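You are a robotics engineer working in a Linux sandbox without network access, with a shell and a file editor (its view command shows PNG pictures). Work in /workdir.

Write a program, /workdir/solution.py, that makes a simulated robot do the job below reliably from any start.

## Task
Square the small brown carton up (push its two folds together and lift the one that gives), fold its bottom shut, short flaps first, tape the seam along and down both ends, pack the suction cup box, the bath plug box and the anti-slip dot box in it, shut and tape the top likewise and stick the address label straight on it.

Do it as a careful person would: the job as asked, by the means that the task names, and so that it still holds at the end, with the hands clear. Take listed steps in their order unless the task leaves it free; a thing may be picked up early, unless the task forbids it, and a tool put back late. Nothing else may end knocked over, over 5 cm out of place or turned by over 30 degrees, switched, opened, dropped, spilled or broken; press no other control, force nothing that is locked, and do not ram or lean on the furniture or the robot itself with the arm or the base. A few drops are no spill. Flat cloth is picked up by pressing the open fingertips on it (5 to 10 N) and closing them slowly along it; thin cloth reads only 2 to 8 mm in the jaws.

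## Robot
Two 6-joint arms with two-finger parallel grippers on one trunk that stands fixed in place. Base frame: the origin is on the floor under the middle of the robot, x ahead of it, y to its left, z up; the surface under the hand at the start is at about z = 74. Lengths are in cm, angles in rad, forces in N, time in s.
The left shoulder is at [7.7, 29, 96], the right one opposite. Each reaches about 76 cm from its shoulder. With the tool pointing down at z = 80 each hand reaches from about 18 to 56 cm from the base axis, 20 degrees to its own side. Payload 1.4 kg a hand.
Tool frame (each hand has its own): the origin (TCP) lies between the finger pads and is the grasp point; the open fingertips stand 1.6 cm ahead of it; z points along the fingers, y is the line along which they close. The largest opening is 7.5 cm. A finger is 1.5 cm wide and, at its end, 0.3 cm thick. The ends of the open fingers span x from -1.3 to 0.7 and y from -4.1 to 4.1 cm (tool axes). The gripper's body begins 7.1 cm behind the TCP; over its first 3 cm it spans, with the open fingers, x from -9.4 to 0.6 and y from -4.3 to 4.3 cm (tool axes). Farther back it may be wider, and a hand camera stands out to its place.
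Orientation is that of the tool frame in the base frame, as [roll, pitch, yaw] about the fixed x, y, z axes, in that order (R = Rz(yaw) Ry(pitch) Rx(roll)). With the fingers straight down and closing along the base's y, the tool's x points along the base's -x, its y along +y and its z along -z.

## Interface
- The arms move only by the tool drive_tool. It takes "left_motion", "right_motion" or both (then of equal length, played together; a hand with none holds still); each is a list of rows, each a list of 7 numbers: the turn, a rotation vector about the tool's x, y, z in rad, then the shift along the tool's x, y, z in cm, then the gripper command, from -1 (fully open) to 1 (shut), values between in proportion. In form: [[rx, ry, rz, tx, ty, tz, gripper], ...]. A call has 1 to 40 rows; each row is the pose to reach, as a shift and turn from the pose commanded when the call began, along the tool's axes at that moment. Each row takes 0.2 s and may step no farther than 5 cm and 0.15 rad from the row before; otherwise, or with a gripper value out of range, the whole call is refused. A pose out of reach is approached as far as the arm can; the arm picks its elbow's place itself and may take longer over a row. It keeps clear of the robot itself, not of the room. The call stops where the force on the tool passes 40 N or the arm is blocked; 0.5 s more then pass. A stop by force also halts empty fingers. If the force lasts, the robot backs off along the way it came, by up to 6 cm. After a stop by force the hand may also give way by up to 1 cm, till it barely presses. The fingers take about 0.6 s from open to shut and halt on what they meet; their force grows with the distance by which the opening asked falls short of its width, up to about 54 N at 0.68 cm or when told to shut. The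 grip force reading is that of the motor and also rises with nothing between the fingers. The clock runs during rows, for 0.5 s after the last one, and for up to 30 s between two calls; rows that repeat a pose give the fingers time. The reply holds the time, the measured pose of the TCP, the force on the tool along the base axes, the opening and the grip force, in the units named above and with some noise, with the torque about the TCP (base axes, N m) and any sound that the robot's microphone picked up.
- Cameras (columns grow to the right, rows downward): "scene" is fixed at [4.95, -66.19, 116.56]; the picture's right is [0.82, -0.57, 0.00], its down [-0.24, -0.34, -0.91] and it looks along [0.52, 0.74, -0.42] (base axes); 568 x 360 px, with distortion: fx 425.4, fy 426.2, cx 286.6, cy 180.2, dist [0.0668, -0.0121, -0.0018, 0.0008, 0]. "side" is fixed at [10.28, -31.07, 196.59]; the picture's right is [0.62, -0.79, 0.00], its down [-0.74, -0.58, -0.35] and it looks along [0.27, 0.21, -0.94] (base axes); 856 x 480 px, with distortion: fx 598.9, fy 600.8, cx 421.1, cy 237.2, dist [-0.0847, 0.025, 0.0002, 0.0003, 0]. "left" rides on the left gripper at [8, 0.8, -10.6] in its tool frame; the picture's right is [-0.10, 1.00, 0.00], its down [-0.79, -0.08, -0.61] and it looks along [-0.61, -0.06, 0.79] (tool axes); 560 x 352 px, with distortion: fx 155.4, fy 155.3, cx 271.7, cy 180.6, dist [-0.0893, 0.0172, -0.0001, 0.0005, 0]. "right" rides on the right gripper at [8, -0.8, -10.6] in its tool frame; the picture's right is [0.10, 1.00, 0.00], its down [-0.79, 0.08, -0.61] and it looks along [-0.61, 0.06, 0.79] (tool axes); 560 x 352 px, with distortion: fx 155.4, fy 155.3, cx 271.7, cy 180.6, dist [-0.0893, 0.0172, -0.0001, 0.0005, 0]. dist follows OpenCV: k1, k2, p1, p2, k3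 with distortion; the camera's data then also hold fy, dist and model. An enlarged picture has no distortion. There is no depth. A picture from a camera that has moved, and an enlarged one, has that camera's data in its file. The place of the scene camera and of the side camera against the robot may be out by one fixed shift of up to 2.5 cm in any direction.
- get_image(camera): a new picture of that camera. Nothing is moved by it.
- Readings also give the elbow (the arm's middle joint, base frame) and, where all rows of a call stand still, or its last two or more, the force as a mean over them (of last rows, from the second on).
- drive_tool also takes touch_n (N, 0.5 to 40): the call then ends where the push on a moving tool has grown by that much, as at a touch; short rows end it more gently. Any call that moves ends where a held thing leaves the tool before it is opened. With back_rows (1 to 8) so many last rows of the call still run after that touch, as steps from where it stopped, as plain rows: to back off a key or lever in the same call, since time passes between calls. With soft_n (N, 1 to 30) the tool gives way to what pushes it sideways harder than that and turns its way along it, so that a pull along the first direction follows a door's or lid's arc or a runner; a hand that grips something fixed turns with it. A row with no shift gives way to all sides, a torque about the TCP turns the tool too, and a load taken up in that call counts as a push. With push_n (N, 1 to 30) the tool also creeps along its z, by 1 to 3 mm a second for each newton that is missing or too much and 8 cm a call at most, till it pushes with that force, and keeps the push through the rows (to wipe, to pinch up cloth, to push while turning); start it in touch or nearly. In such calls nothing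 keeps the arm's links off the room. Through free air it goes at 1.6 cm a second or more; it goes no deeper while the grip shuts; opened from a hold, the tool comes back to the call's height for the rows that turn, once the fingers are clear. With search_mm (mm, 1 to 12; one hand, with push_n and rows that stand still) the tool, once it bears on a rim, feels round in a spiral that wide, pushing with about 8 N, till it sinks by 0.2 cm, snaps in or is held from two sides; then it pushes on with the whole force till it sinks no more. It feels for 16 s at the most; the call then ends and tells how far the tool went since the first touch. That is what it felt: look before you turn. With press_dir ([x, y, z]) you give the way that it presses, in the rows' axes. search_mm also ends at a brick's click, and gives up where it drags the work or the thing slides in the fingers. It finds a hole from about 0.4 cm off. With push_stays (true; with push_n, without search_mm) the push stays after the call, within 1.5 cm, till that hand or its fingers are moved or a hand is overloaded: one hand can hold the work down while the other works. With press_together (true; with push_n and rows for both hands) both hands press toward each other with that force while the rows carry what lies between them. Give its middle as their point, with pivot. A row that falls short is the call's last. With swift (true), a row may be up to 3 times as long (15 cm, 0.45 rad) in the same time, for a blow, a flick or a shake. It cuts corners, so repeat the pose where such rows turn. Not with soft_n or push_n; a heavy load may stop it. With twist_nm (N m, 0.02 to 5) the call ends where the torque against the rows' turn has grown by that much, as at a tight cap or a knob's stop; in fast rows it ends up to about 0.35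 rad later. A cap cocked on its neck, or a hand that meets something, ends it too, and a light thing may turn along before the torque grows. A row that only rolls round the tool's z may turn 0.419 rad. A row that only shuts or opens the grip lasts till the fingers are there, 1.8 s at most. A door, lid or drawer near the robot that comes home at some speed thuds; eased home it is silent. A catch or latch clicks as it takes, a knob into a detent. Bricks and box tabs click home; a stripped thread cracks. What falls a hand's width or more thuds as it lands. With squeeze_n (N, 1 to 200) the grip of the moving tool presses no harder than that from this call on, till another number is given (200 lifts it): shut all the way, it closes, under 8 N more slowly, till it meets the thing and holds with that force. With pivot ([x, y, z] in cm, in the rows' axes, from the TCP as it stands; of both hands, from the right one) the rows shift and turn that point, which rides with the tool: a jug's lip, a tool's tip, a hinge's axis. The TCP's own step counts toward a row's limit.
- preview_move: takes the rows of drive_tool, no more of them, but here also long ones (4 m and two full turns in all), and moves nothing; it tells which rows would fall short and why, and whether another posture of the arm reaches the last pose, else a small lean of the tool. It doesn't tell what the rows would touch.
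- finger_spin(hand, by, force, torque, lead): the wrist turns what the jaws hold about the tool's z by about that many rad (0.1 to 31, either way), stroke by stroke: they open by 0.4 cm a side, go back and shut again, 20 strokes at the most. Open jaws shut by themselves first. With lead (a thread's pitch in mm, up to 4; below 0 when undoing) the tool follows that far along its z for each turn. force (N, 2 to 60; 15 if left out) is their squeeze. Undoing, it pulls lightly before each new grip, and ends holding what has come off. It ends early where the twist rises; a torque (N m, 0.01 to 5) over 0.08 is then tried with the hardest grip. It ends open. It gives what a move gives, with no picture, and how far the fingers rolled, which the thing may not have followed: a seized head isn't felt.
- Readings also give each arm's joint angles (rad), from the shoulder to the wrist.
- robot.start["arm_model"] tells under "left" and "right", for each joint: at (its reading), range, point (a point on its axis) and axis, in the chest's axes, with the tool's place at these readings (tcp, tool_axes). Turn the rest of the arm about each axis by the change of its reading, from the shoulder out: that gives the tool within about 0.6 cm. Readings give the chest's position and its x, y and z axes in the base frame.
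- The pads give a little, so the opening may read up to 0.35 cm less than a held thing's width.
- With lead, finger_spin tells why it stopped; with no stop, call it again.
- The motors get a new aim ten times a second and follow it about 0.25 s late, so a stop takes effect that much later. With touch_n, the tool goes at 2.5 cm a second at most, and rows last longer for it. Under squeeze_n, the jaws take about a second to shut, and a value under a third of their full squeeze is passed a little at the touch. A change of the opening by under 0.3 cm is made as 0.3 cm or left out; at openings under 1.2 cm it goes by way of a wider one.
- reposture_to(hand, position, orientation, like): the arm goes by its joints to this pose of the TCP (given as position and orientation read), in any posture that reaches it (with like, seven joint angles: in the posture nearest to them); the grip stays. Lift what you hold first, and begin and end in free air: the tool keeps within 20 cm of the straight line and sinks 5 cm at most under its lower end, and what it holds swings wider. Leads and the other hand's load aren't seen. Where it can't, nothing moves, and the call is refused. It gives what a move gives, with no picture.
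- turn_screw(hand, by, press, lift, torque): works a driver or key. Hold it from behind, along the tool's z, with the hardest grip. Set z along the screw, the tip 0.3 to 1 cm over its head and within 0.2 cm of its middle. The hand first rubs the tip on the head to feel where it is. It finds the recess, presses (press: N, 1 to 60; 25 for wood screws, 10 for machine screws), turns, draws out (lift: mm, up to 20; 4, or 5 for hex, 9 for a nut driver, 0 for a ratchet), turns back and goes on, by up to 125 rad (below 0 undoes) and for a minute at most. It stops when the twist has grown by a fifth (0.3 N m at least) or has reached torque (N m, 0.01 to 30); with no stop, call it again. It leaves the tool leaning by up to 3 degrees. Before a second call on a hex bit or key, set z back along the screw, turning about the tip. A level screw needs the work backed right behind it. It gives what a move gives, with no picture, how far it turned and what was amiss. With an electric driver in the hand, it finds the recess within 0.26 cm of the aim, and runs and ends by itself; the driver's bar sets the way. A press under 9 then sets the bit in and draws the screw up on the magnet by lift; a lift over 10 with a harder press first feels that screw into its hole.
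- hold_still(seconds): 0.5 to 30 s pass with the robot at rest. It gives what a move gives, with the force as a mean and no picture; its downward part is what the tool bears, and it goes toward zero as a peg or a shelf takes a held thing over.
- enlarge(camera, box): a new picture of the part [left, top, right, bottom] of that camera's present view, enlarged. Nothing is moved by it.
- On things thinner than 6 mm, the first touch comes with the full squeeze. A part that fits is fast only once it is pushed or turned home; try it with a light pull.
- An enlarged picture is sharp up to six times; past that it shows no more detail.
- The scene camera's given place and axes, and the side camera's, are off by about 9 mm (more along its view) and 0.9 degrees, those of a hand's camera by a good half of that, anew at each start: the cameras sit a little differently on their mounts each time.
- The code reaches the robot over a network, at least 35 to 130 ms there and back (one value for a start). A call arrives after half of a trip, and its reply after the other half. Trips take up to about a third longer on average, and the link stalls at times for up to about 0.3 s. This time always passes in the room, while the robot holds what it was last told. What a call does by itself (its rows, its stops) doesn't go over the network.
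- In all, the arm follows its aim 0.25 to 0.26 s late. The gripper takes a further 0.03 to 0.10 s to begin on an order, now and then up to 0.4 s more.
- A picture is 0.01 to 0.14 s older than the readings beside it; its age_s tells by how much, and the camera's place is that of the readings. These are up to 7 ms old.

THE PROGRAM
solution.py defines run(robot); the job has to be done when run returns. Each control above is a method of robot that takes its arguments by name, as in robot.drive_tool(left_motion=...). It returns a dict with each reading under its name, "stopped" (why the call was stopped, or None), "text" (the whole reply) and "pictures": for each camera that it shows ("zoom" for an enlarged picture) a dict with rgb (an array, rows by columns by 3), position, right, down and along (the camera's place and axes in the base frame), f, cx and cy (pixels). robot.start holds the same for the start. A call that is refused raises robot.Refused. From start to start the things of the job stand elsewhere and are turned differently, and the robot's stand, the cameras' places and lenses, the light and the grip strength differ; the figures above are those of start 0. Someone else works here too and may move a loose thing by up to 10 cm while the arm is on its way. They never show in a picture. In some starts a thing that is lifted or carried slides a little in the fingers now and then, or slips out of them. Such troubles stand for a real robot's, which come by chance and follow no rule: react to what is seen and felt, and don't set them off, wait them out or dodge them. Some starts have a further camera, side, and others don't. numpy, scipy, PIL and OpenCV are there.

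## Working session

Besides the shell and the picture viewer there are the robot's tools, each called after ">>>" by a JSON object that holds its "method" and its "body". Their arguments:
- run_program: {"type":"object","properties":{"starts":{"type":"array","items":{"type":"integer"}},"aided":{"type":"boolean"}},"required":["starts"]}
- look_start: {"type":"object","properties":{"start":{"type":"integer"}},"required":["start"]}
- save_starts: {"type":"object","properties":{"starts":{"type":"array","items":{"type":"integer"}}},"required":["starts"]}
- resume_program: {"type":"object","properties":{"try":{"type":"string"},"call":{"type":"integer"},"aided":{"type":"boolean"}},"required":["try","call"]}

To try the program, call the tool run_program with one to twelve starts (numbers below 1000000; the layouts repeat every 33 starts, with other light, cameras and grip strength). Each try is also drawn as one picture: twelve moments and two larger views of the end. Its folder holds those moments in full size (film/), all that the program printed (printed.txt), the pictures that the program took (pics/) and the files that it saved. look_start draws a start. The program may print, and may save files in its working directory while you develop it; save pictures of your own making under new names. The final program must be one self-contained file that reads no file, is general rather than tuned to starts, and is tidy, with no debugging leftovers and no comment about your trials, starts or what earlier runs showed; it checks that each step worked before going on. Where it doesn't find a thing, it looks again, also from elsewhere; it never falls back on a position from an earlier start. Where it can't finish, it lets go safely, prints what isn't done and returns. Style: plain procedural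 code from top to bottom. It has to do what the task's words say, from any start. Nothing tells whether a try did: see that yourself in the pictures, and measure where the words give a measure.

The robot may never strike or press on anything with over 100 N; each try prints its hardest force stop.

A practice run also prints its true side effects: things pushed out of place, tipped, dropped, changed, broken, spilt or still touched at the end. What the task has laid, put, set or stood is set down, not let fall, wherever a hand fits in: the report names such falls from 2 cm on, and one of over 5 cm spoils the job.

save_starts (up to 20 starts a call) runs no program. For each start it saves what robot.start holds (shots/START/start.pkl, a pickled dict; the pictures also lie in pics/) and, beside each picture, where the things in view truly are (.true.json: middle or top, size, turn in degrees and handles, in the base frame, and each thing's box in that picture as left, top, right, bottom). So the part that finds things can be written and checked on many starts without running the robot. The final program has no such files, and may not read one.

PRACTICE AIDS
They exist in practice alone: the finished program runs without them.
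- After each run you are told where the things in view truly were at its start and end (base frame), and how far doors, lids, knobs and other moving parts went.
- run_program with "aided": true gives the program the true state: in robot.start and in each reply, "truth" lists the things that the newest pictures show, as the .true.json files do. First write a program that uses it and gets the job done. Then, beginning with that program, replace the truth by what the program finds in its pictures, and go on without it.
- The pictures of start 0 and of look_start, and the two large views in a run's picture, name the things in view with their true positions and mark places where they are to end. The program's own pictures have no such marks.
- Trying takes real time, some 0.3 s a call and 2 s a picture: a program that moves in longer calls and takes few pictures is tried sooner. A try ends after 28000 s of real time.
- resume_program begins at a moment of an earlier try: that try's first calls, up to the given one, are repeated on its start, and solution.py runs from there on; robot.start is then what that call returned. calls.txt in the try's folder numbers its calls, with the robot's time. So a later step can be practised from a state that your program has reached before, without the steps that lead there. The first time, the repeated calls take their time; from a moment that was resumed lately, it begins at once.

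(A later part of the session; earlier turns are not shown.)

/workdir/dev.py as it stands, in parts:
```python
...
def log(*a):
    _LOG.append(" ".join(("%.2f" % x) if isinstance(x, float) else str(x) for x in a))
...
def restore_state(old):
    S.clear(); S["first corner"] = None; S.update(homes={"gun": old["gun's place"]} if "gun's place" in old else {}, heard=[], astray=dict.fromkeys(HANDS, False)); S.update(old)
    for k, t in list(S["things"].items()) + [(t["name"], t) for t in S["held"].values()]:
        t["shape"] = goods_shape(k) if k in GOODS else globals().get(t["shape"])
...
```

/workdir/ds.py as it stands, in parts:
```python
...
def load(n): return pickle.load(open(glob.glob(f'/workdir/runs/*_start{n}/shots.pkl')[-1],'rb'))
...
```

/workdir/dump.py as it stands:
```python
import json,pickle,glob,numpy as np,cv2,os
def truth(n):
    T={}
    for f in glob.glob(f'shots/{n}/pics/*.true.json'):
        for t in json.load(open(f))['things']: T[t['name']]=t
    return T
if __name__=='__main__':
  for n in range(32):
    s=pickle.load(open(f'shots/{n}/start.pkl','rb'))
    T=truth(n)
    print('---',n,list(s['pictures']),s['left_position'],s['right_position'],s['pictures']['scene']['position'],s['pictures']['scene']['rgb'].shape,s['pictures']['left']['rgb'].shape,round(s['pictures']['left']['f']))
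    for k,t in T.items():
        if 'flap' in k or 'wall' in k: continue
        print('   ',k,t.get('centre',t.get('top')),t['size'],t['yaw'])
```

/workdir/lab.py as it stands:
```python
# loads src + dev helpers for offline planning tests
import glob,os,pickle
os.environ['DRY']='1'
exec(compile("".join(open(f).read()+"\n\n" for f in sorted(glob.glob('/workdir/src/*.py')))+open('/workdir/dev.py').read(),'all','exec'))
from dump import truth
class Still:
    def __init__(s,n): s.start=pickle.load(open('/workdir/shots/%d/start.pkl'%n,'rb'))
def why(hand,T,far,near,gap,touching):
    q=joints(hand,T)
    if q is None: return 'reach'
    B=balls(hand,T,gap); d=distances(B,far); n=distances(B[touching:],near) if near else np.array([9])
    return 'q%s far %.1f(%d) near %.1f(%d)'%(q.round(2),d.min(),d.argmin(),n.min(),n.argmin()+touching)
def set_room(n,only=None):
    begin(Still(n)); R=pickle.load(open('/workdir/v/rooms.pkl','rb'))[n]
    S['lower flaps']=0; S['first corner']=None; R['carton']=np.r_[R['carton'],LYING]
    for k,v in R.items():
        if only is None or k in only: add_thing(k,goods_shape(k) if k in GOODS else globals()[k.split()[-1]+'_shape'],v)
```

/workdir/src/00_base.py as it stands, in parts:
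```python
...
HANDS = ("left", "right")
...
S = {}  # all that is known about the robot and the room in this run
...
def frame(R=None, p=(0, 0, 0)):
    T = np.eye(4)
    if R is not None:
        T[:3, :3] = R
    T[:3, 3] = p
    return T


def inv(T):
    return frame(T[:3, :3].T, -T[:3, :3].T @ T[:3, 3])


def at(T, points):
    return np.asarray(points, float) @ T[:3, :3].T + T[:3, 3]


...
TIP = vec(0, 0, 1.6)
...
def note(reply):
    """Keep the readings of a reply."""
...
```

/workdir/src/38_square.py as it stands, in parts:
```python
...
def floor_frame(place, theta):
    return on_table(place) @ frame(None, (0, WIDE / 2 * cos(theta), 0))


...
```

```bash
cd /workdir && sed -i '/S\["dev"\] = seen  #DEV/d' src/37_hold.py && for s in 308 326 298; do echo "=== $s"; grep -v " see \| roll \|heard\|get local" runs/080_start$s/log.txt | cut -c1-190 | awk '!seen[$0]++' | head -42; done; grep -A2 "straddle at" runs/080_start317/log.txt | cut -c1-150 | head -4
```

```text
=== 308
! ==== 0 find the things t0 ck s0 call 0
! ==== 1 square the carton up t47 ck s1 call 23
! places 10 [42. -8. 46.] 2.0 [ 40. -10.  46.] 2.0
! squaring place [ 31. -23. -61.] [ 34. -23. -31.] 1.20
! drag [ 0.  13.   0.1 -0.2 -1. ] [  0.  -13.   -0.4   0.2  -0.9]
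! squaring place [ 34. -22. -31.] [ 34. -22. -31.] 1.20
! lifting 1.34 {'left': (-1, 10), 'right': (-1, -20)}
! shift suction cup box left ease 3.9 bonus -0.2 [46.  2. 38.] [56. 17.  0.] 
#45 t116 gripped L p[46.2  2.7 76.9] e[-0.1  0.1 -0.3] a0.3 F[-2  1  0] g5.1
  push (12, 10) span 36.54 wall 2 |   0   0   0  -0 | [ 35.1 -20.7  75.4] yaw -29 tip 90
  push (18, 25) span 35.44 wall 15 |   0   0   0  -0 | [ 35.1 -20.4  76.3] yaw -29 tip 90
  push (36, 10) span 36.11 wall 19 |   5   4  -2  -3 | [ 35.2 -20.1  77.8] yaw -29 tip 94
  push (12, 10) span 36.53 wall 5 |   1   1  -1  -1 | [ 34.8 -20.5  75.1] yaw -30 tip 90
  push (18, 25) span 18.23 wall 2 |   0   1  -1  -0 | [ 31.  -26.8  74.7] yaw -23 tip 90
  push (36, 10) span 27.49 wall 2 |   0   1  -1  -0 | [ 32.4 -24.6  74.6] yaw -27 tip 90
  push (100, 5) span 21.12 wall 2 |   0   1  -1  -0 | [ 33.  -23.8  74.7] yaw -29 tip 90
  push (45, -3) span 35.54 wall 2 |   0   1  -1  -0 | [ 33.  -23.8  74.7] yaw -29 tip 90
!! FAILED square the carton up the carton does not stay square
! squaring place [ 32. -24. -29.] [ 32. -24. -29.] 1.06
! lifting 1.06 {'left': (-1, 5), 'right': (-1, -20)}
  push (12, 10) span 36.56 wall 8 |   0   1  -1  -0 | [ 33.5 -22.6  75.4] yaw -27 tip 90
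  push (18, 25) span 35.55 wall 15 |   0   1  -1  -0 | [ 33.8 -22.3  76.3] yaw -27 tip 90
  push (36, 10) span 36.16 wall 18 |   4   4  -3  -3 | [ 33.8 -21.9  77.8] yaw -26 tip 95
  push (12, 10) span 36.53 wall 4 |   1   1  -1  -0 | [ 33.3 -22.2  75. ] yaw -28 tip 90
  push (18, 25) span 19.33 wall 4 |   1   1  -1  -0 | [ 27.6 -29.4  75.1] yaw -21 tip 90
  push (36, 10) span 27.99 wall 4 |   1   1  -1  -0 | [ 27.6 -29.3  74.9] yaw -21 tip 90
  push (100, 5) span 21.07 wall 4 |   1   1  -1  -0 | [ 27.6 -29.3  74.9] yaw -21 tip 90
  push (45, -3) span 35.58 wall 4 |   1   1  -1  -0 | [ 27.6 -29.3  74.9] yaw -21 tip 90
! squaring place [ 27. -29. -21.] [ 33. -23. -21.] 1.17
! drag [ 0.  13.  -0.1 -0.2 -1. ] [  0.  -13.    0.    0.3  -1. ]
! squaring place [ 34. -23. -20.] [ 34. -23. -20.] 0.93
! lifting 1.50 {'left': (-1, 0), 'right': (-1, -10)}
  push (12, 10) span 36.52 wall 9 |   0   1  -1   0 | [ 34.9 -20.7  75.5] yaw -20 tip 90
  push (18, 25) span 35.54 wall 15 |   0   1  -1   0 | [ 35.1 -20.6  76.3] yaw -19 tip 90
  push (36, 10) span 35.26 wall 32 |   0   1  -1   0 | [ 35.3 -19.7  78.3] yaw -19 tip 90
  push (100, 5) span 24.12 wall 100 |   0   1  -1   0 | [ 37.9 -12.7  81.9] yaw -19 tip 90
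  push (45, -3) span 37.02 wall 47 |   0   1  -1   0 | [ 35.7 -18.6  79.8] yaw -20 tip 90
! bend 1.50 (-1, 0) (-1, 15)
  hook 102 wall 88 |   0   1  -1   0 | [ 37.6 -13.2  82. ] yaw -19 tip 90
  hook 142 wall 135 |   0   1  -1   0 | [40.  -6.7 79.7] yaw -19 tip 90
! ==== 2 fold the short bottom flaps t383 ck s2 call 149
! places 20 [42. -8. 46.] 4.0 [ 40. -10.  46.] 4.0
=== 326
! NO SIDE
! ==== 0 find the things t0 ck s0 call 0
! ==== 1 square the carton up t43 ck s1 call 22
! places 10 [40. -6. 52.] 2.0 [40. -4. 46.] 2.0
! squaring place [ 25. -20. -67.] [ 34. -17. -37.] 0.72
! drag [ 0.  13.  -0.  -0.5 -0.9] [ 0.  -8.  -0.5  0.  -0.9]
! shift bath plug box right ease 3.7 bonus -0.8 [51.  0. 47.] [59.  5. 30.] 
#43 t128 gripped R p[51.7  0.6 76.3] e[0.1 0.1 0.2] a0.3 F[0 0 1] g5.4
! shift suction cup box left ease 4.2 bonus 0.0 [42.  5. 14.] [ 44.  14. 300.] 
#59 t151 gripped L p[41.7  5.3 77.1] e[-0.2  0.2 -0.3] a0.5 F[0 1 0] g5.1
! squaring place [ 34. -16. -41.] [ 37. -16. -41.] 0.78
! drag [ 0.  13.  -0.1 -0.2 -1. ] [  0. -13.   0.   0.  -1.]
! squaring place [ 36. -16. -42.] [ 36. -16. -42.] 0.85
! lifting 0.99 {'left': (-1, 25), 'right': (-1, -20)}
! shift suction cup box left ease 4.1 bonus -0.8 [ 44.  14. -60.] [ 65.  20. 330.] 
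#91 t218 gripped L p[44.2 14.1 77.1] e[ 0.4 -0.1  0.2] a0.6 F[0 0 1] g5.1
  push (12, 10) span 36.51 wall 2 |   0   0   0  -0 | [ 36.5 -15.2  75.6] yaw -41 tip 90
  push (18, 25) span 35.11 wall 17 |  -0   0  -0  -0 | [ 36.6 -14.7  76.6] yaw -42 tip 90
  push (36, 10) span 31.25 wall 2 |   0   1  -1  -0 | [ 34.5 -16.2  74.7] yaw -44 tip 90
  push (100, 5) span 20.91 wall 3 |   0   1  -1   ? | [ 32.9 -16.9  74.7] yaw -44 tip 90
  push (45, -3) span 37.11 wall 3 |   0   1  -1  -0 | [ 32.9 -16.9  74.7] yaw -44 tip 90
!! FAILED square the carton up the carton does not stay square
! squaring place [ 33. -17. -44.] [ 33. -14. -24.] 0.95
! drag [ 0. 13.  0.  0. -1.] [  0.  -13.    0.    0.3  -1. ]
! squaring place [ 33. -13. -18.] [ 33. -13. -18.] 0.98
! lifting 1.50 {'left': (-1, 0), 'right': (-1, -15)}
  push (12, 10) span 36.50 wall 10 |   0   1  -1  -0 | [ 33.3 -11.1  75.6] yaw -17 tip 90
  push (18, 25) span 35.48 wall 18 |   0   1  -1  -0 | [ 33.1 -10.8  76.6] yaw -18 tip 90
  push (36, 10) span 36.18 wall 18 |   5   4  -2  -4 | [ 33.1 -10.5  78.1] yaw -17 tip 96
  push (12, 10) span 36.45 wall 7 |   1   1  -1  -0 | [ 33.2 -11.   75.4] yaw -17 tip 90
  push (18, 25) span 20.03 wall 5 |   1   1  -1   ? | [ 28.5 -18.   75. ] yaw -18 tip 90
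  push (36, 10) span 29.32 wall 5 |   1   ?  -1  -0 | [ 28.5 -18.1  75. ] yaw -18 tip 90
  push (100, 5) span 22.23 wall 5 |   1   1  -1   ? | [ 28.5 -18.   75. ] yaw -18 tip 90
  push (45, -3) span 36.18 wall 5 |   1   ?  -1  -0 | [ 28.5 -18.1  75. ] yaw -18 tip 90
! squaring place [ 28. -18. -18.] [ 34. -15.  -8.] 0.68
! drag [ 0. 13.  0.  0. -1.] [  0. -13.   0.   0.  -1.]
! squaring place [ 33. -15. -15.] [ 33. -15. -15.] 1.01
! lifting 1.01 {'left': (-1, 0), 'right': (-1, -5)}
  push (12, 10) span 36.47 wall 10 |   0   1  -1  -0 | [ 34.  -13.1  75.7] yaw -14 tip 90
  push (18, 25) span 35.54 wall 17 |   0   1  -1  -0 | [ 33.8 -12.8  76.6] yaw -15 tip 90
  push (36, 10) span 35.27 wall 33 |   0   1  -1  -0 | [ 34.2 -12.   78.4] yaw -15 tip 90
  push (100, 5) span 24.48 wall 99 |   0   1  -1  -0 | [36.3 -5.  82. ] yaw -14 tip 90
=== 298
! NO SIDE
! ==== 0 find the things t0 ck s0 call 0
! ==== 1 square the carton up t44 ck s1 call 22
! places 10 [48.  6. 64.] 1.9 [50.  2. 58.] 1.1
! squaring place [48. 10. 40.] [48. 10. 40.] 1.20
! lifting 1.50 {'left': (-1, 0), 'right': (-1, 30)}
  push (12, 10) span 36.16 wall 2 |   0   0   0  -0 | [47.2 10.8 74.7] yaw 39 tip 90
  push (18, 25) span 14.24 wall 2 |   0   0   ?  -0 | [33.6 23.9 74.6] yaw 38 tip 90
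  push (36, 10) span 25.80 wall 2 |   0   0   ?  -0 | [33.6 23.9 74.6] yaw 38 tip 90
  push (100, 5) span 19.72 wall 2 |   0   0   0   ? | [33.6 23.9 74.6] yaw 38 tip 90
  push (45, -3) span 36.56 wall 2 |   0   0   0   ? | [33.6 23.9 74.6] yaw 38 tip 90
!! FAILED square the carton up the carton does not stay square
! squaring place [33. 24. 38.] [42. 15. 38.] 0.80
! drag [ 0. 13.  0.  0. -1.] [  0.  -13.    0.    0.3  -1. ]
!! FAILED square the carton up the anti-slip dot box is out of reach
! shift suction cup box left ease 1.9 bonus -0.7 [ 30.  51. 120.] [ 29.  56. 150.] 
#69 t234 gripped L p[28.9 53.3 76.1] e[ 0.2 -0.1 -0.2] a0.7 F[0 0 2] g5.4
! squaring place [44. 14. 32.] [44. 14. 32.] 1.20
  push (12, 10) span 36.53 wall 2 |   0   0   0   0 | [43.5 14.3 74.8] yaw 31 tip 90
  push (18, 25) span 35.70 wall 4 |   0   0   0   0 | [43.1 14.4 74.9] yaw 30 tip 90
  push (36, 10) span 35.95 wall 23 |   0   0   0   0 | [42.8 15.1 77.3] yaw 30 tip 90
  push (12, 10) span 36.62 wall 7 |   0   0   0   0 | [43.3 14.9 75.3] yaw 32 tip 90
  push (18, 25) span 35.76 wall 7 |   0   0   0   0 | [43.3 15.1 75.3] yaw 30 tip 90
  push (36, 10) span 35.93 wall 24 |   0   0   0   0 | [42.9 15.7 77.4] yaw 30 tip 90
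  push (100, 5) span 23.18 wall 106 |   0   0   0  -0 | [38.3 22.9 81.8] yaw 31 tip 90
  push (45, -3) span 37.90 wall 52 |   0   0   0  -0 | [41.9 17.4 80.3] yaw 32 tip 90
! bend 1.23 (-1, -15) (1, 40)
  hook 102 wall 108 |   ?   0   0  -0 | [38.1 23.8 81.7] yaw 33 tip 90
  hook 142 wall 135 |   0   0   0  -0 | [36.4 29.1 79.7] yaw 32 tip 90
! ==== 2 fold the short bottom flaps t364 ck s2 call 116
! places 10 [48.  6. 22.] 1.8 [44. 10. 28.] 1.7
! pinch 1.8 left [0, -3.5, -30, 1] 25 [44. 10. 28.]
#124 t414 pinched L p[32.7 15.5 92.8] e[0.3 0.  0.9] a1.7 F[ 1 -2 -2] g0.3
#125 t419 set L p[52.9 10.4 97.9] e[ 0.3 -0.   0.1] a0.5 F[ 5 -2  5] g0.3
   wall 85 |   1   0   0  -0 | [44.4  9.8 86.6] yaw 28 tip 0
! short 0.60 (-3.5, -1, 12, 0, 0) (-3.5, -1, 12, 30, 15)
  flap 15: -3 0 16 13 lag [0.2 0.3] F [4.8 5.4] [ 0.  -0.1]
  flap 30: -3 -1 27 27 lag [0.1 0.1] F [4.9 5.6] [ 0.1 -0. ]
  flap 45: -4 -3 42 47 lag [0.2 0.1] F [5.  5.2] [ 0.1 -0.1]
  flap 60: -7 -6 55 57 lag [0.5 0.4] F [5.6 5.6] [ 0.1 -0. ]
  flap 75: -6 -2 74 80 lag [0.5 0.2] F [5.5 4.8] [-0.1  0.4]
  flap 90: -6 -2 92 96 lag [0.7 0.2] F [4.6 4. ] [-0.2  0.5]
  straddle at [8.55 0.23 0.06]
#146 see carton [ 48.1 -15.9] [45. 87. 92. 90. 90. 90.  0.] err [ 0.1 -0.3] [ 1  0  1 -1 -8 -8] s78 n146 d0.15 [68, 64, 63, 62, 62]
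#147 see in hand [ 0.  -0.9] [ 0.1 -0.2 -0.   2.9] s67 n82 d2.67
```

```bash
cd /workdir && cat src/38_square.py
```

```text
# ---------------------------------------------------------------- squaring up
# The floor frame lies under the middle of the lying carton's lower wall, with y toward the left fold.

WING = vec(-3.8, 0, -2.1)  # a point on the fingers' slanting edge


def floor_frame(place, theta):
    return on_table(place) @ frame(None, (0, WIDE / 2 * cos(theta), 0))


def on_fold(F, hold, y, z, lean):
    """The shut fingers with their flat side toward a fold."""
    sign, slant = hold
    return F @ tool((-1, y, z), (sin(slant), sin(lean) * cos(slant), -cos(lean) * cos(slant)), (sign, 0, 0), TIP)


def hook(F, hold, theta, off=(0, 0, 0)):
    """The right fingers' slanting edge on the carton's upper right corner."""
    lean, slant = np.interp(theta, (50, 80, 100), (20, 0, -12)), hold[1]
    corner = vec(0, -LONG / 2 - CARD - WIDE * cos(theta), 0.6 + WIDE * sin(theta))
    return F @ tool(corner + off, (sin(slant), sin(lean) * cos(slant), -cos(lean) * cos(slant)), (0, -1, 0), WING)


def squaring_poses(work, hand, F, hold):
    """The poses that bound what a hand does in one of the works of squaring up."""
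    push = F[:3, 1] * 25
    if hand == "left" and work == "bend":
        return [on_fold(F, hold, y, z, -50) for y, z in ((11.4, 0), (18, 5.5), (26, 11))]
    if hand == "left":
        return [on_fold(F, hold, 13, 5, -35), on_fold(F, hold, 12, 0, -45), bearing(hand, on_fold(F, hold, 12, 0, -35), -push)]
    if work == "bend":
        return [hook(F, hold, 45, (0, -3, 0)), hook(F, hold, 70, (0, -1.5, 1)), hook(F, hold, 100), hook(F, hold, 140)]
    return [on_fold(F, hold, -28, 0, 0), bearing(hand, on_fold(F, hold, -26, 0, 0), push), on_fold(F, hold, -9, 14, 0), on_fold(F, hold, -24, 9, 0)]


def plan_squaring(work, F):
    """The room to spare for a work and the best hold of each hand."""
    far, found = fixtures("table"), {}
    for hand in HANDS:
        liked, best = 17 * (work == "bend" and hand == "right"), (-99.0,)
        for hold in sorted(product((-1, 1), range(-30, 41, 5)), key=lambda hold: abs(hold[1] - liked)):
            if 1.5 - abs(hold[1] - liked) / 50 > best[0]:
                spare = min(1.5, *[margin(hand, T, far) for T in squaring_poses(work, hand, F, hold)])
                best = max(best, (spare - abs(hold[1] - liked) / 50, spare, hold))
        found[hand] = best
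    return min(spare for _, spare, _ in found.values()), {hand: hold for hand, (_, _, hold) in found.items()}


def squaring_place():
    """The nearest place where the flat carton can well be squared and stood up."""
    here, others, next_places, best = numbers_of("carton")[PLACE], fixtures("table"), work_places([closing_room]), (-99.0,)
    for off in sorted(product(range(-15, 10, 3), range(-12, 28, 3), range(-30, 31, 10)), key=lambda off: np.linalg.norm(off / vec(1, 1, 3))):
        place, cost = here + off, np.linalg.norm(off / vec(1, 1, 3)) / 25 + 0.45 * any(off)
        F = floor_frame(place, 2)
        tests = (lambda: min(over_table(at(F, ((0, 13, 0), (0, -28, 0)))).min() - 6, over_table(place) - 9) / 2,
                 lambda: carton_clearance(resting(place, LYING, 2), 2, others) + 0.5 * (1 + (not any(off))), lambda: plan_squaring("lift", F)[0],
                 lambda: plan_squaring("bend", F)[0], lambda: pinch_room(resting((*F[:2, 3], place[2]), LYING, 90), next_places) - 0.4)
        spare = 1.2
        for test in tests:
            if spare - cost > best[0]:
                spare = min(spare, test())
        if spare - cost > best[0]:
            best = spare - cost, place
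            S["dev"] = spare  #DEV
    log("! squaring place", here.round(), best[1].round(), float(S["dev"]))  #DEV
    return best[1]


def drag_carton(robot, place):
    """Press the fingertips of both hands on the flat carton and slide it to a place."""
    here, far, above = numbers_of("carton")[PLACE].copy(), fixtures("table"), 3.5 + WIDE * sin(carton()[1])

    def pressing(press, t, height=0.0):
        return tip_at(at(on_table(here + (place - here) * t, height), press[0]), press[1])

    def choice(hand):
        """A hand's best few ways to press, each with its worth and the balls of the arm at its start and its end."""
        options = [((x, y * np.sign(ARM_BASE[hand][1]), 1.2), R) for x in (0, -8, 8) for y in (13, 8) for R in leanings(45)]
        rated = [(min(1.5, *[margin(hand, pressing(press, t), far) for t in (0, 1)]) - press[1][2, 2] + abs(press[0][1]) / 10 - abs(press[0][0]) / 40, press) for press in options]
        return [(worth, press, [balls(hand, pressing(press, t)) for t in (0, 1)]) for worth, press in sorted(rated, key=lambda pair: -pair[0])[:30] if worth > 0]

    pairs = [(left[0] + right[0] + min(5.0, *map(between, left[2], right[2])), dict(left=left[1], right=right[1])) for left, right in product(*map(choice, HANDS))]
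    if not pairs:
        raise Failed("the carton is out of reach")
    presses = max(pairs, key=lambda pair: pair[0])[1]
    log("! drag", *[np.r_[p[0][:2], p[1][:, 2].round(1)] for p in presses.values()])  #DEV
    clear_away(robot, [bulk(resting(here + (place - here) * t, LYING, 2), 2) for t in (0.3, 0.65, 1)])
    travel_both(robot, {hand: pressing(presses[hand], 0, above) for hand in HANDS}, dict.fromkeys(HANDS, SHUT))
    confirm(robot, "carton")
    paths = []
    for hand, press in presses.items():
        pull = 3 * unit(pressing(press, 1, 1e-6)[:3, 3] - pressing(press, 0)[:3, 3])
        paths.append([pressing(press, 0)] + [bearing(hand, pressing(press, t), pull * (t > 0) - UP * 9) for t in np.linspace(0, 1.1, 12)] + [pressing(press, 1.1, above)])
    move_both(robot, *paths, cm=1.2)
    unmoved, numbers_of("carton")[PLACE] = numbers_of("carton").copy(), place
    look(robot, "carton", [unmoved])


def lift_fold(robot):
    """Push the flat carton's folds together and lift the right one as it gives."""
    F = floor_frame(numbers_of("carton"), carton()[1])
    spare, holds = plan_squaring("lift", F)
    log("! lifting", float(spare), holds)  #DEV
    if spare < -0.5:
        raise Failed("the carton's folds are out of reach")
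    clear_away(robot, cubes(balls("left", on_fold(F, holds["left"], 13, 0, -35))))
    travel_both(robot, {"left": on_fold(F, holds["left"], 13, 5, -35), "right": on_fold(F, holds["right"], -28, 5, 0)}, dict.fromkeys(HANDS, SHUT))
    confirm(robot, "carton")
    F = floor_frame(numbers_of("carton"), carton()[1]) @ frame(None, (0, 0.8, 0))

    def pushing(theta, force, left=-35, right=0):
        """The left fingers stand on the table as a stop."""
        y, z = -LONG / 2 - WIDE * cos(theta), WIDE * sin(theta)
        _, inward, up = force * unit((0, LONG + WIDE * cos(theta), z))
        return (bearing("left", on_fold(F, holds["left"], LONG / 2 + 0.4, 0, left), F[:3, 1] * (2.5 - inward) - UP * 4.7),
                bearing("right", on_fold(F, holds["right"], y - 0.7, max(0, z - 1.2), right), F[:3, 1] * inward - UP * (up if theta else 2)))

    def push(*keys):
        """Gives the distance between the fingertips."""
        if move_both(robot, *zip(*[pushing(*key) for key in keys]), cm=0.8, rad=0.04)["stopped"]:
            raise Failed("the hands were stopped on the folds")
        carton_state(robot, "push %s span %.2f" % (keys[-1][:2], np.linalg.norm(at(S["pose"]["left"], TIP) - at(S["pose"]["right"], TIP))))  #DEV
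        return np.linalg.norm(at(S["pose"]["left"], TIP) - at(S["pose"]["right"], TIP))

    move_both(robot, [on_fold(F, holds["left"], 11.6, 0.5, -35), pushing(0, 2.5)[0]], [on_fold(F, holds["right"], -28.5, z, 0) for z in (0.5, -0.5)], cm=1.5)
    flat = push((0, 3), (0, 3), (0, 8), (12, 10)) + WIDE * (1 - cos(carton()[1]))
    for left in (-35, -42, -30) if flat > LONG + WIDE - 1.5 else ():
        push((12, 25, left, -12), (13, 25, left, 3), (18, 25, left, -8))
        if push((24, 17), (30, 13), (36, 10)) < flat - 0.6:
            push((45, 9, -45), (60, 7, -45), (75, 6, -45), (90, 5, -45), (100, 5, -45))
            wait(robot, 3)
            push((85, 1, -45), (70, 0, -45), (55, -1, -45), (45, -3, -45))
            break
        push((12, 10))
    else:
        move_both(robot, [on_fold(F, holds["left"], 13, 2, -35)], [on_fold(F, holds["right"], -28.5, 1, 0)], cm=1.0)
    unopened = numbers_of("carton").copy()
    numbers_of("carton")[[0, 1, THETA]] = *at(F, (0, -WIDE / 2 * cos(47), 0))[:2], 47
    look(robot, "carton", [unopened])


def bend_over(robot):
    """Push the opened carton well past square, so that it springs back to about square."""
    theta = carton()[1]
    F = floor_frame(numbers_of("carton"), theta)
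    spare, holds = plan_squaring("bend", F)
    left, right = holds["left"], holds["right"]
    log("! bend", float(spare), left, right)  #DEV

    def push(*angles):
        forces = [F[:3, 1] * np.interp(a, (50, 95, 110), (1, 2.5, 1)) - UP * np.interp(a, (50, 85, 100, 120, 150), (0, 1, 7, 6, 4)) for a in angles]
        move(robot, "right", *[bearing("right", hook(F, right, a), force, WING) for a, force in zip(angles, forces)], cm=0.9)
        carton_state(robot, "hook %d" % angles[-1])  #DEV

    travel(robot, "left", on_fold(F, left, 13, 1, -50), SHUT)
    travel(robot, "right", hook(F, right, theta, (0, -3, 2)), SHUT)
    stop = bearing("left", on_fold(F, left, 11.4, 0, -50), -F[:3, 1] - UP * 3)
    move_both(robot, [on_fold(F, left, 11.8, 0.2, -50), stop], [hook(F, right, theta, (0, -3, 0)), hook(F, right, theta)], cm=1)
    push(*np.linspace(theta, 102, 10))
    move(robot, "left", on_fold(F, left, 18, 5.5, -50), on_fold(F, left, 26, 11, -50))
    push(*range(106, 143, 4))
    wait(robot, 2)
    move(robot, "right", *[hook(F, right, a, vec(0, -1.5, 1) * min(1, (140 - a) / 60)) for a in range(140, 69, -5)], cm=0.9)
    numbers_of("carton")[[0, 1, THETA]] = *F[:2, 3], 86
    look(robot, "carton", [carton_but(THETA, 60)])


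def square_up(robot):
    look(robot, "carton")
    for _ in range(3 if carton()[1] < 30 else 0):
        place = squaring_place()
        if np.allclose(place, numbers_of("carton")[PLACE]):
            break
        drag_carton(robot, place)
    if carton()[1] < 30:
        lift_fold(robot)
    for _ in range(2):
        if 30 <= carton()[1] < 80:
            bend_over(robot)
    if abs(carton()[1] - 90) > 16:
        raise Failed("the carton does not stay square")
```

```bash
cd /workdir && cat > k58.py <<'EOF'
import glob,re,sys
n=ok=0
for f in sorted(glob.glob('runs/%s_start*/log.txt'%sys.argv[1])):
    T=open(f).read()
    for m in re.finditer(r"! lifting (\S+) \{'left': \((.*?)\), 'right': \((.*?)\)\}(.*?)(?=! bend|FAILED square|! squaring|! ====)",T,re.S):
        P=re.findall(r'push \((\d+), (\S+)\) span (\S+) wall (\S+) .*? yaw (\S+) tip (\S+)',m[4])
        if not P: continue
        n+=1
        good=len(P)==5 and P[3][3]!='?' and int(P[3][3])>60
        ok+=good
        if not good or len(sys.argv)>2:
            print(f[5:8],f.split('start')[1].split('/')[0],'L',m[2],'R',m[3],'yaw',P[0][4],' '.join('%s:%s/%s%s'%(p[0],p[2][:4],p[3],'' if p[5]=='90' else '^'+p[5]) for p in P if p[0]!='45'))
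print(n,ok)
EOF
python k58.py '0[78]*'
```

```text
071 177 L -1, 0 R -1, 0 yaw 13 12:36.8/2 18:36.1/2 36:36.7/2 12:36.8/2 18:36.2/2 36:36.7/2 12:36.8/2 18:36.1/2 36:36.7/2 12:36.8/2
071 177 L -1, 0 R -1, 0 yaw 13 12:36.5/2 18:18.5/2 36:28.6/2 100:21.2/2
073 225 L -1, 0 R -1, 0 yaw 15 12:36.3/2 18:17.8/2 36:28.3/2 100:21.1/2
074 232 L -1, 0 R -1, 30 yaw 39 12:28.7/2
074 232 L -1, -20 R -1, 30 yaw 38 12:36.4/2
074 232 L -1, 0 R -1, 30 yaw 30 12:36.2/2 18:35.4/3 36:36.0/15 12:36.3/6 18:35.5/5 36:35.7/23 12:36.3/6 18:35.3/6 36:35.7/23 12:36.3/6
074 233 L -1, 0 R -1, 35 yaw 35 12:36.5/2 18:35.4/2 36:36.3/14 12:36.6/5 18:35.5/3 36:36.0/22 12:36.6/5 18:35.3/5 36:35.9/23 12:36.6/6
075 265 L -1, 0 R -1, 30 yaw 39 12:36.4/2 18:35.5/2 36:36.4/2 12:36.5/2 18:35.6/2 36:36.4/2 12:36.5/2 18:35.4/2 36:36.5/2 12:36.5/2
075 265 L -1, 0 R -1, 30 yaw 38 12:36.5/2 18:35.6/2 36:35.9/23 12:36.6/6 18:35.7/5 36:35.8/25 100:22.6/108
075 266 L -1, 0 R -1, 35 yaw 34 12:36.2/2 18:35.0/2 36:36.0/15 12:36.2/6 18:35.1/3 36:36.0/14 12:36.2/5 18:35.0/5 36:35.6/24 12:36.2/6
080 298 L -1, 0 R -1, 30 yaw 39 12:36.1/2 18:14.2/2 36:25.8/2 100:19.7/2
080 298 L -1, 0 R -1, 30 yaw 31 12:36.5/2 18:35.7/4 36:35.9/23 12:36.6/7 18:35.7/7 36:35.9/24 100:23.1/106
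080 308 L -1, 10 R -1, -20 yaw -29 12:36.5/2 18:35.4/15 36:36.1/19^94 12:36.5/5 18:18.2/2 36:27.4/2 100:21.1/2
080 308 L -1, 5 R -1, -20 yaw -27 12:36.5/8 18:35.5/15 36:36.1/18^95 12:36.5/4 18:19.3/4 36:27.9/4 100:21.0/4
080 326 L -1, 25 R -1, -20 yaw -41 12:36.5/2 18:35.1/17 36:31.2/2 100:20.9/3
080 326 L -1, 0 R -1, -15 yaw -17 12:36.5/10 18:35.4/18 36:36.1/18^96 12:36.4/7 18:20.0/5 36:29.3/5 100:22.2/5
72 56
```

```bash
cd /workdir && python k58.py '0[78][0345]' all | awk '{ $1=$1; print }' | sed 's/-1, //g' | sort -t' ' -k8,8n | cut -c1-110 | awk 'NR%1==0' | grep -v "^07[345] .*12:.*12:" | head -60; ls exp | tr '\n' ' '
```

```text
080 326 L 25 R -20 yaw -41 12:36.5/2 18:35.1/17 36:31.2/2 100:20.9/3
073 209 L 10 R -10 yaw -31 12:36.5/2 18:35.3/16 36:35.2/32 100:24.0/100
080 308 L 10 R -20 yaw -29 12:36.5/2 18:35.4/15 36:36.1/19^94 12:36.5/5 18:18.2/2 36:27.4/2 100:21.1/2
080 308 L 5 R -20 yaw -27 12:36.5/8 18:35.5/15 36:36.1/18^95 12:36.5/4 18:19.3/4 36:27.9/4 100:21.0/4
080 308 L 0 R -10 yaw -20 12:36.5/9 18:35.5/15 36:35.2/32 100:24.1/100
080 326 L 0 R -15 yaw -17 12:36.5/10 18:35.4/18 36:36.1/18^96 12:36.4/7 18:20.0/5 36:29.3/5 100:22.2/5
080 326 L 0 R -5 yaw -14 12:36.4/10 18:35.5/17 36:35.2/33 100:24.4/99
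080 310 L 0 R 0 yaw -13 12:36.6/2 18:35.6/14 36:35.2/32 100:24.1/99
070 145 L 0 R 0 yaw -12 12:36.3/2 18:35.4/15 36:35.0/32 100:23.7/100
074 240 L 5 R 10 yaw -11 12:36.5/2 18:35.2/16 36:35.4/30 100:23.7/103
080 306 L 5 R 15 yaw -11 12:36.7/2 18:35.5/14 36:35.7/29 100:23.6/104
073 223 L 5 R 0 yaw -9 12:36.6/2 18:35.7/16 36:35.5/31 100:24.0/101
080 301 L 0 R 0 yaw -9 12:36.4/2 18:35.4/15 36:35.2/31 100:23.4/102
075 271 L 15 R 0 yaw -7 12:36.6/2 18:35.5/14 36:35.4/31 100:23.7/103
075 280 L 0 R 0 yaw -7 12:36.6/2 18:35.6/17 36:35.3/32 100:23.8/101
070 139 L 15 R 0 yaw -6 12:36.5/2 18:35.5/13 36:35.4/31 100:24.2/100
070 148 L 0 R 0 yaw -6 12:36.5/2 18:35.5/17 36:35.2/32 100:23.8/101
073 224 L 0 R 0 yaw -6 12:36.6/2 18:35.8/14 36:35.4/32 100:23.8/102
073 228 L 0 R 5 yaw -6 12:36.5/2 18:35.3/12 36:35.3/30 100:23.6/103
080 304 L 15 R 0 yaw -6 12:36.5/2 18:35.4/13 36:35.3/31 100:24.1/100
073 217 L 15 R 0 yaw -5 12:36.4/2 18:35.4/14 36:35.3/31 100:24.5/98
073 229 L 0 R 0 yaw -5 12:36.5/2 18:35.5/14 36:35.3/31 100:24.2/100
075 283 L 15 R 0 yaw -5 12:36.5/2 18:35.4/14 36:35.1/32 100:23.7/101
073 220 L 15 R 0 yaw -3 12:36.3/2 18:35.1/14 36:35.1/31 100:23.2/103
070 135 L 15 R 5 yaw -2 12:36.2/2 18:34.9/12 36:35.1/30 100:23.6/102
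070 147 L 0 R 0 yaw -0 12:36.3/2 18:35.3/13 36:35.2/31 100:23.8/101
62 48
070 146 L 0 R 0 yaw 3 12:36.3/2 18:35.3/14 36:35.1/32 100:24.0/100
070 149 L 0 R 0 yaw 3 12:36.6/2 18:35.7/14 36:35.3/32 100:23.8/102
073 212 L 0 R 0 yaw 3 12:36.4/2 18:35.3/14 36:35.2/32 100:24.2/100
073 225 L 0 R 0 yaw 3 12:36.6/2 18:35.7/14 36:35.4/31 100:24.2/100
074 248 L 0 R 0 yaw 3 12:36.9/2 18:36.0/12 36:35.8/30 100:24.1/102
075 264 L 0 R 0 yaw 3 12:36.2/2 18:35.4/12 36:35.1/31 100:23.9/101
075 278 L 0 R 0 yaw 3 12:36.4/2 18:35.3/14 36:35.1/32 100:24.4/99
080 311 L 0 R 0 yaw 3 12:36.4/2 18:35.3/14 36:35.2/32 100:24.2/100
073 222 L 0 R 0 yaw 4 12:36.6/2 18:35.7/13 36:35.4/32 100:23.7/102
073 226 L 15 R 0 yaw 4 12:36.7/2 18:35.7/13 36:35.6/30 100:23.3/105
074 245 L 0 R 0 yaw 4 12:36.3/2 18:35.3/14 36:35.1/32 100:24.2/100
075 292 L 15 R 0 yaw 4 12:36.7/2 18:35.6/13 36:35.6/30 100:23.4/104
074 251 L 0 R 5 yaw 5 12:36.3/2 18:35.2/12 36:35.2/29 100:23.6/102
075 284 L 0 R 5 yaw 5 12:36.5/2 18:35.4/12 36:35.4/30 100:23.8/101
075 282 L 15 R 10 yaw 6 12:36.4/2 18:35.3/14 36:35.3/30 100:23.3/104
080 317 L 0 R 5 yaw 6 12:36.5/2 18:35.4/12 36:35.4/29 100:23.6/103
073 219 L 0 R 0 yaw 9 12:36.3/2 18:35.5/14 36:35.4/30 100:24.2/100
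080 318 L 0 R 0 yaw 9 12:36.6/2 18:35.7/14 36:35.4/32 100:24.2/101
070 142 L 0 R 5 yaw 11 12:36.1/2 18:35.0/11 36:35.1/29 100:23.4/102
080 307 L 0 R 10 yaw 11 12:36.7/2 18:35.5/12 36:35.6/30 100:23.4/104
075 276 L 0 R 0 yaw 13 12:36.7/2 18:35.9/13 36:35.5/32 100:24.1/102
073 225 L 0 R 0 yaw 15 12:36.3/2 18:17.8/2 36:28.3/2 100:21.1/2
074 232 L 0 R 30 yaw 30 12:36.3/8 18:35.3/15 36:35.2/31 100:22.9/106
074 254 L 35 R 35 yaw 31 12:36.2/2 18:35.1/4 36:35.5/26 100:22.7/108
080 298 L 0 R 30 yaw 31 12:36.5/2 18:35.7/4 36:35.9/23 12:36.6/7 18:35.7/7 36:35.9/24 100:23.1/106
080 320 L 10 R 35 yaw 31 12:36.4/2 18:35.3/4 36:35.7/26 100:23.1/106
074 233 L 0 R 35 yaw 34 12:36.6/7 18:35.4/14 36:35.6/30 100:22.6/109
075 266 L 5 R 35 yaw 34 12:36.3/7 18:35.0/15 36:35.2/30 100:22.6/107
074 232 L -20 R 30 yaw 38 12:36.4/2
074 232 L 0 R 30 yaw 39 12:28.7/2
080 298 L 0 R 30 yaw 39 12:36.1/2 18:14.2/2 36:25.8/2 100:19.7/2
_fold.py _gun.py all.py c1.py c2.py carry.py e1.py e2.py e3.py e4.py e5.py e6.py e7.py e8.py e9.py ends.py f1.py f2.py f3.py f4.py g1.py g2.py g3.py g4.py h1.py h2.py h3.py h4.py h5.py h6.py h7.py i1.py i2.py i3.py i4.py j1.py k1.py k2.py k3.py p1.py pop.py rp.py s1.py s2.py s3.py s4.py s5.py t1.py t2.py 
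```

```bash
cd /workdir && export OMP_NUM_THREADS=1 && cat > k59.py <<'EOF'
exec(open('/workdir/lab.py').read())
import sys,re
np.set_printoptions(precision=1,suppress=True,linewidth=200)
for a in sys.argv[1:]:
    r,s=a.split('/'); d='/workdir/runs/%03d_start%s'%(int(r),s)
    n,old=pickle.load(open(d+'/ck_s1.pkl','rb')); restore_state(old)
    rec=pickle.load(open(d+'/rec.pkl','rb')); L=open(d+'/log.txt').read().split('\n')
    i=[k for k,l in enumerate(L) if 'push (12, 10)' in l][0]
    m=re.match(r'#(\d+) see carton \[(.*?)\] \[(.*?)\]',L[i-1]); n0=int(m[1]); nums=np.r_[np.array(m[2].split(),float),np.array(m[3].split(),float)[:1]]
    F=floor_frame(nums,2)@frame(None,(0,0.8,0))
    print(a,[l for l in L[:i] if 'lifting' in l][-1][15:],'yaw',nums[2])
    k=0; out=[]
    for (n,name,kw,r_,a0),nx in zip(rec,rec[1:]):
        if n>n0 and name=='drive_tool' and k<4:
            note(r_); k+=1
            print('  ',*['%s tip %s aim %s F %s'%(h[0],at(inv(F)@S['pose'][h],TIP),at(inv(F)@nx[4][h],TIP),(F[:3,:3].T@S['force'][h]).round(0)) for h in HANDS])
EOF
python k59.py 80/301 80/298 73/225 71/177 75/266 80/308 80/326
```

```text
Traceback (most recent call last):
  File "/workdir/k59.py", line 9, in <module>
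    m=re.match(r'#(\d+) see carton \[(.*?)\] \[(.*?)\]',L[i-1]); n0=int(m[1]); nums=np.r_[np.array(m[2].split(),float),np.array(m[3].split(),float)[:1]]
                                                                        ~^^^
TypeError: 'NoneType' object is not subscriptable
```

```bash
cd /workdir && export OMP_NUM_THREADS=1 && python - <<'EOF'
s=open('k59.py').read()
s=s.replace("""m=re.match(r'#(\\d+) see carton \\[(.*?)\\] \\[(.*?)\\]',L[i-1]);""","""m=[x for x in [re.match(r'#(\\d+) see carton +\\[(.*?)\\] \\[(.*?)\\]',l) for l in L[:i]] if x][-1];""")
s=s.replace("if n>n0 and name=='drive_tool' and k<4:","if n>n0 and name=='drive_tool' and k<4 and (k or at(nx[4]['right'],TIP)[2]<74.1 and at(nx[4]['left'],TIP)[2]<74.1):")
open('k59.py','w').write(s)
EOF
python k59.py 80/301 80/298 73/225 71/177 75/266 80/308 80/326
```

```text
80/301 {'left': (-1, 0), 'right': (-1, 0)} yaw -9.0
   l tip [-1.4 11.7  0.4] aim [-1.9 12.3 -2.1] F [-3.  3.  9.] r tip [ -1.2 -28.4   0. ] aim [ -1.  -28.5  -0.5] F [ 0. -0.  4.]
   l tip [-1.5 11.4  0.5] aim [-2.4  8.5 -0.8] F [-1. 10.  8.] r tip [ -1.  -25.    1.7] aim [ -1.  -21.2   2.3] F [ 3. -7. -2.]
   l tip [-1.3 11.1  0.7] aim [-4.3  1.6  2.4] F [-5. 23.  5.] r tip [ -1.4 -24.2   3.5] aim [ -1.2 -12.7   4.5] F [ -3. -24.   4.]
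   l tip [-1.2 11.4  0.5] aim [-2.4  8.6 -0.9] F [3. 7. 8.] r tip [ -1.3 -23.1   7.3] aim [ -1.  -18.8   7.6] F [-2. -9.  0.]
80/298 {'left': (-1, 0), 'right': (-1, 30)} yaw 39.0
   l tip [-1.2 11.8 -0.2] aim [-1.1 12.1 -1. ] F [ 0.  5. 10.] r tip [ -0.3 -28.9   0.3] aim [ -0.3 -28.8  -0.5] F [-5.  2.  6.]
   l tip [ 0.  10.3  0.6] aim [-0.2  9.7  0.6] F [1. 7. 4.] r tip [ -0.5 -25.9   0.6] aim [ -1.2 -18.6   0.8] F [  1. -11.  -1.]
   l tip [1.1 5.2 4.5] aim [0.9 5.4 4.4] F [-0.  1. -1.] r tip [-4.5 -7.3  0.6] aim [-4.2 -6.9  0.6] F [ 3. -2.  2.]
   l tip [-0.1  9.   1. ] aim [-0.2  9.8  0.5] F [ 0. -1.  2.] r tip [ -2.  -16.3   5.2] aim [ -1.8 -16.3   5.7] F [-1.  0. -1.]
73/225 {'left': (-1, 0), 'right': (-1, 0)} yaw 15.0
   l tip [-1.3 11.8 -0.2] aim [-1.4 12.5 -1.5] F [ 1.  3. 10.] r tip [ -1.3 -28.7  -0.1] aim [ -1.1 -28.8  -0.5] F [-2.  2.  5.]
   l tip [-0.5 10.5  0.6] aim [-0.4  9.3  0.7] F [-0.  8.  5.] r tip [ -1.2 -25.8   1.4] aim [ -2.  -21.3   1.7] F [-1. -9. -0.]
   l tip [0.8 3.4 6.3] aim [0.7 3.6 6.1] F [-0.  0. -2.] r tip [ -3.9 -13.4   2.6] aim [ -3.4 -13.5   3. ] F [-1. -1.  0.]
   l tip [-0.3  8.8  1.1] aim [-0.4  9.4  0.6] F [-0. -0.  2.] r tip [ -1.8 -18.9   7. ] aim [ -1.8 -19.    7.1] F [ 1.  0. -1.]
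71/177 {'left': (-1, 0), 'right': (-1, 0)} yaw 12.0
   l tip [-1.7 12.3 -0.2] aim [-1.7 12.9 -1.6] F [ 0.  4. 10.] r tip [ -1.3 -28.6  -0. ] aim [ -1.  -28.5  -0.5] F [-2.  1.  2.]
   l tip [-1.1 11.   0.5] aim [-0.6  9.6  0.8] F [0. 9. 7.] r tip [ -0.8 -25.8   1.5] aim [ -2.1 -21.1   1.7] F [ -1. -10.  -1.]
   l tip [-1.  10.9  0.7] aim [0.5 3.7 6.5] F [ 0. 24.  7.] r tip [ -0.6 -25.2   2.7] aim [ -3.7 -13.4   2.9] F [  2. -24.   1.]
   l tip [-1.1 11.3  0.4] aim [-0.6  9.7  0.7] F [-0. 10. 10.] r tip [ -0.6 -24.7   7.4] aim [ -1.9 -18.8   7.1] F [ -1. -12.   1.]
75/266 {'left': (-1, 0), 'right': (-1, 35)} yaw 36.0
   l tip [-1.2 12.2 -0.2] aim [-1.2 12.6 -1.2] F [-0.  3. 11.] r tip [ -1.2 -28.3   0.2] aim [ -1.1 -28.4  -0.5] F [-5.  1.  4.]
   l tip [-0.2 11.2  0.2] aim [-0.7 10.   0.3] F [1. 8. 4.] r tip [ -1.5 -25.    0.6] aim [ -1.9 -18.    0.9] F [ -2. -10.  -1.]
   l tip [-0.2 11.   0.3] aim [-0.6  5.4  4.1] F [ 1. 22.  6.] r tip [ -2.4 -24.    0.6] aim [-5.  -6.1  0.8] F [ -3. -24.   0.]
   l tip [-0.3 11.5  0.1] aim [-0.7 10.1  0.3] F [2. 8. 7.] r tip [ -2.1 -24.    6. ] aim [ -2.5 -15.8   5.7] F [ -0. -11.   0.]
80/308 {'left': (-1, 10), 'right': (-1, -20)} yaw -31.0
   l tip [-1.2 12.  -0.1] aim [-2.  12.3 -2.2] F [-4.  0.  8.] r tip [ -1.4 -28.4   0.2] aim [ -1.1 -28.3  -0.5] F [ 1. -1. 10.]
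   l tip [-1.2 11.6  0.1] aim [-2.8  8.3 -1. ] F [-1.  9.  7.] r tip [ -0.5 -24.9   1.7] aim [ -0.6 -22.3   2.1] F [ 0. -9. -1.]
   l tip [-1.1 11.1  0.3] aim [-5.3  1.   1.9] F [-2. 21.  5.] r tip [ -0.4 -24.2   3.5] aim [  0.9 -15.7   4. ] F [  1. -22.   4.]
   l tip [-1.2 11.7  0.1] aim [-2.8  8.5 -1.1] F [0. 7. 7.] r tip [ -0.8 -23.8   6.8] aim [ -0.2 -19.8   7.5] F [-4. -9. -4.]
80/326 {'left': (-1, 25), 'right': (-1, -20)} yaw -42.0
   l tip [-1.3 11.6 -0.1] aim [-2.3 11.6 -2.4] F [-1.  1.  9.] r tip [ -1.5 -28.8  -0.1] aim [ -1.2 -28.6  -0.5] F [ 1. -1.  9.]
   l tip [-1.3 11.1  0. ] aim [-3.4  7.  -1.7] F [-1. 10.  6.] r tip [ -0.5 -25.3   1.8] aim [  0.6 -22.    2.3] F [ 2. -9. -2.]
   l tip [-1.5 10.4  0.1] aim [-6.1 -1.2  0.4] F [-1. 23.  8.] r tip [ -1.  -24.4   4. ] aim [  3.1 -14.2   5.1] F [  2. -22.   5.]
   l tip [-1.3  9.3  0.1] aim [-3.3  7.2 -1.7] F [-2. -1.  0.] r tip [  0.3 -21.    7.6] aim [  0.6 -19.5   7.8] F [-0.  0. -0.]
```

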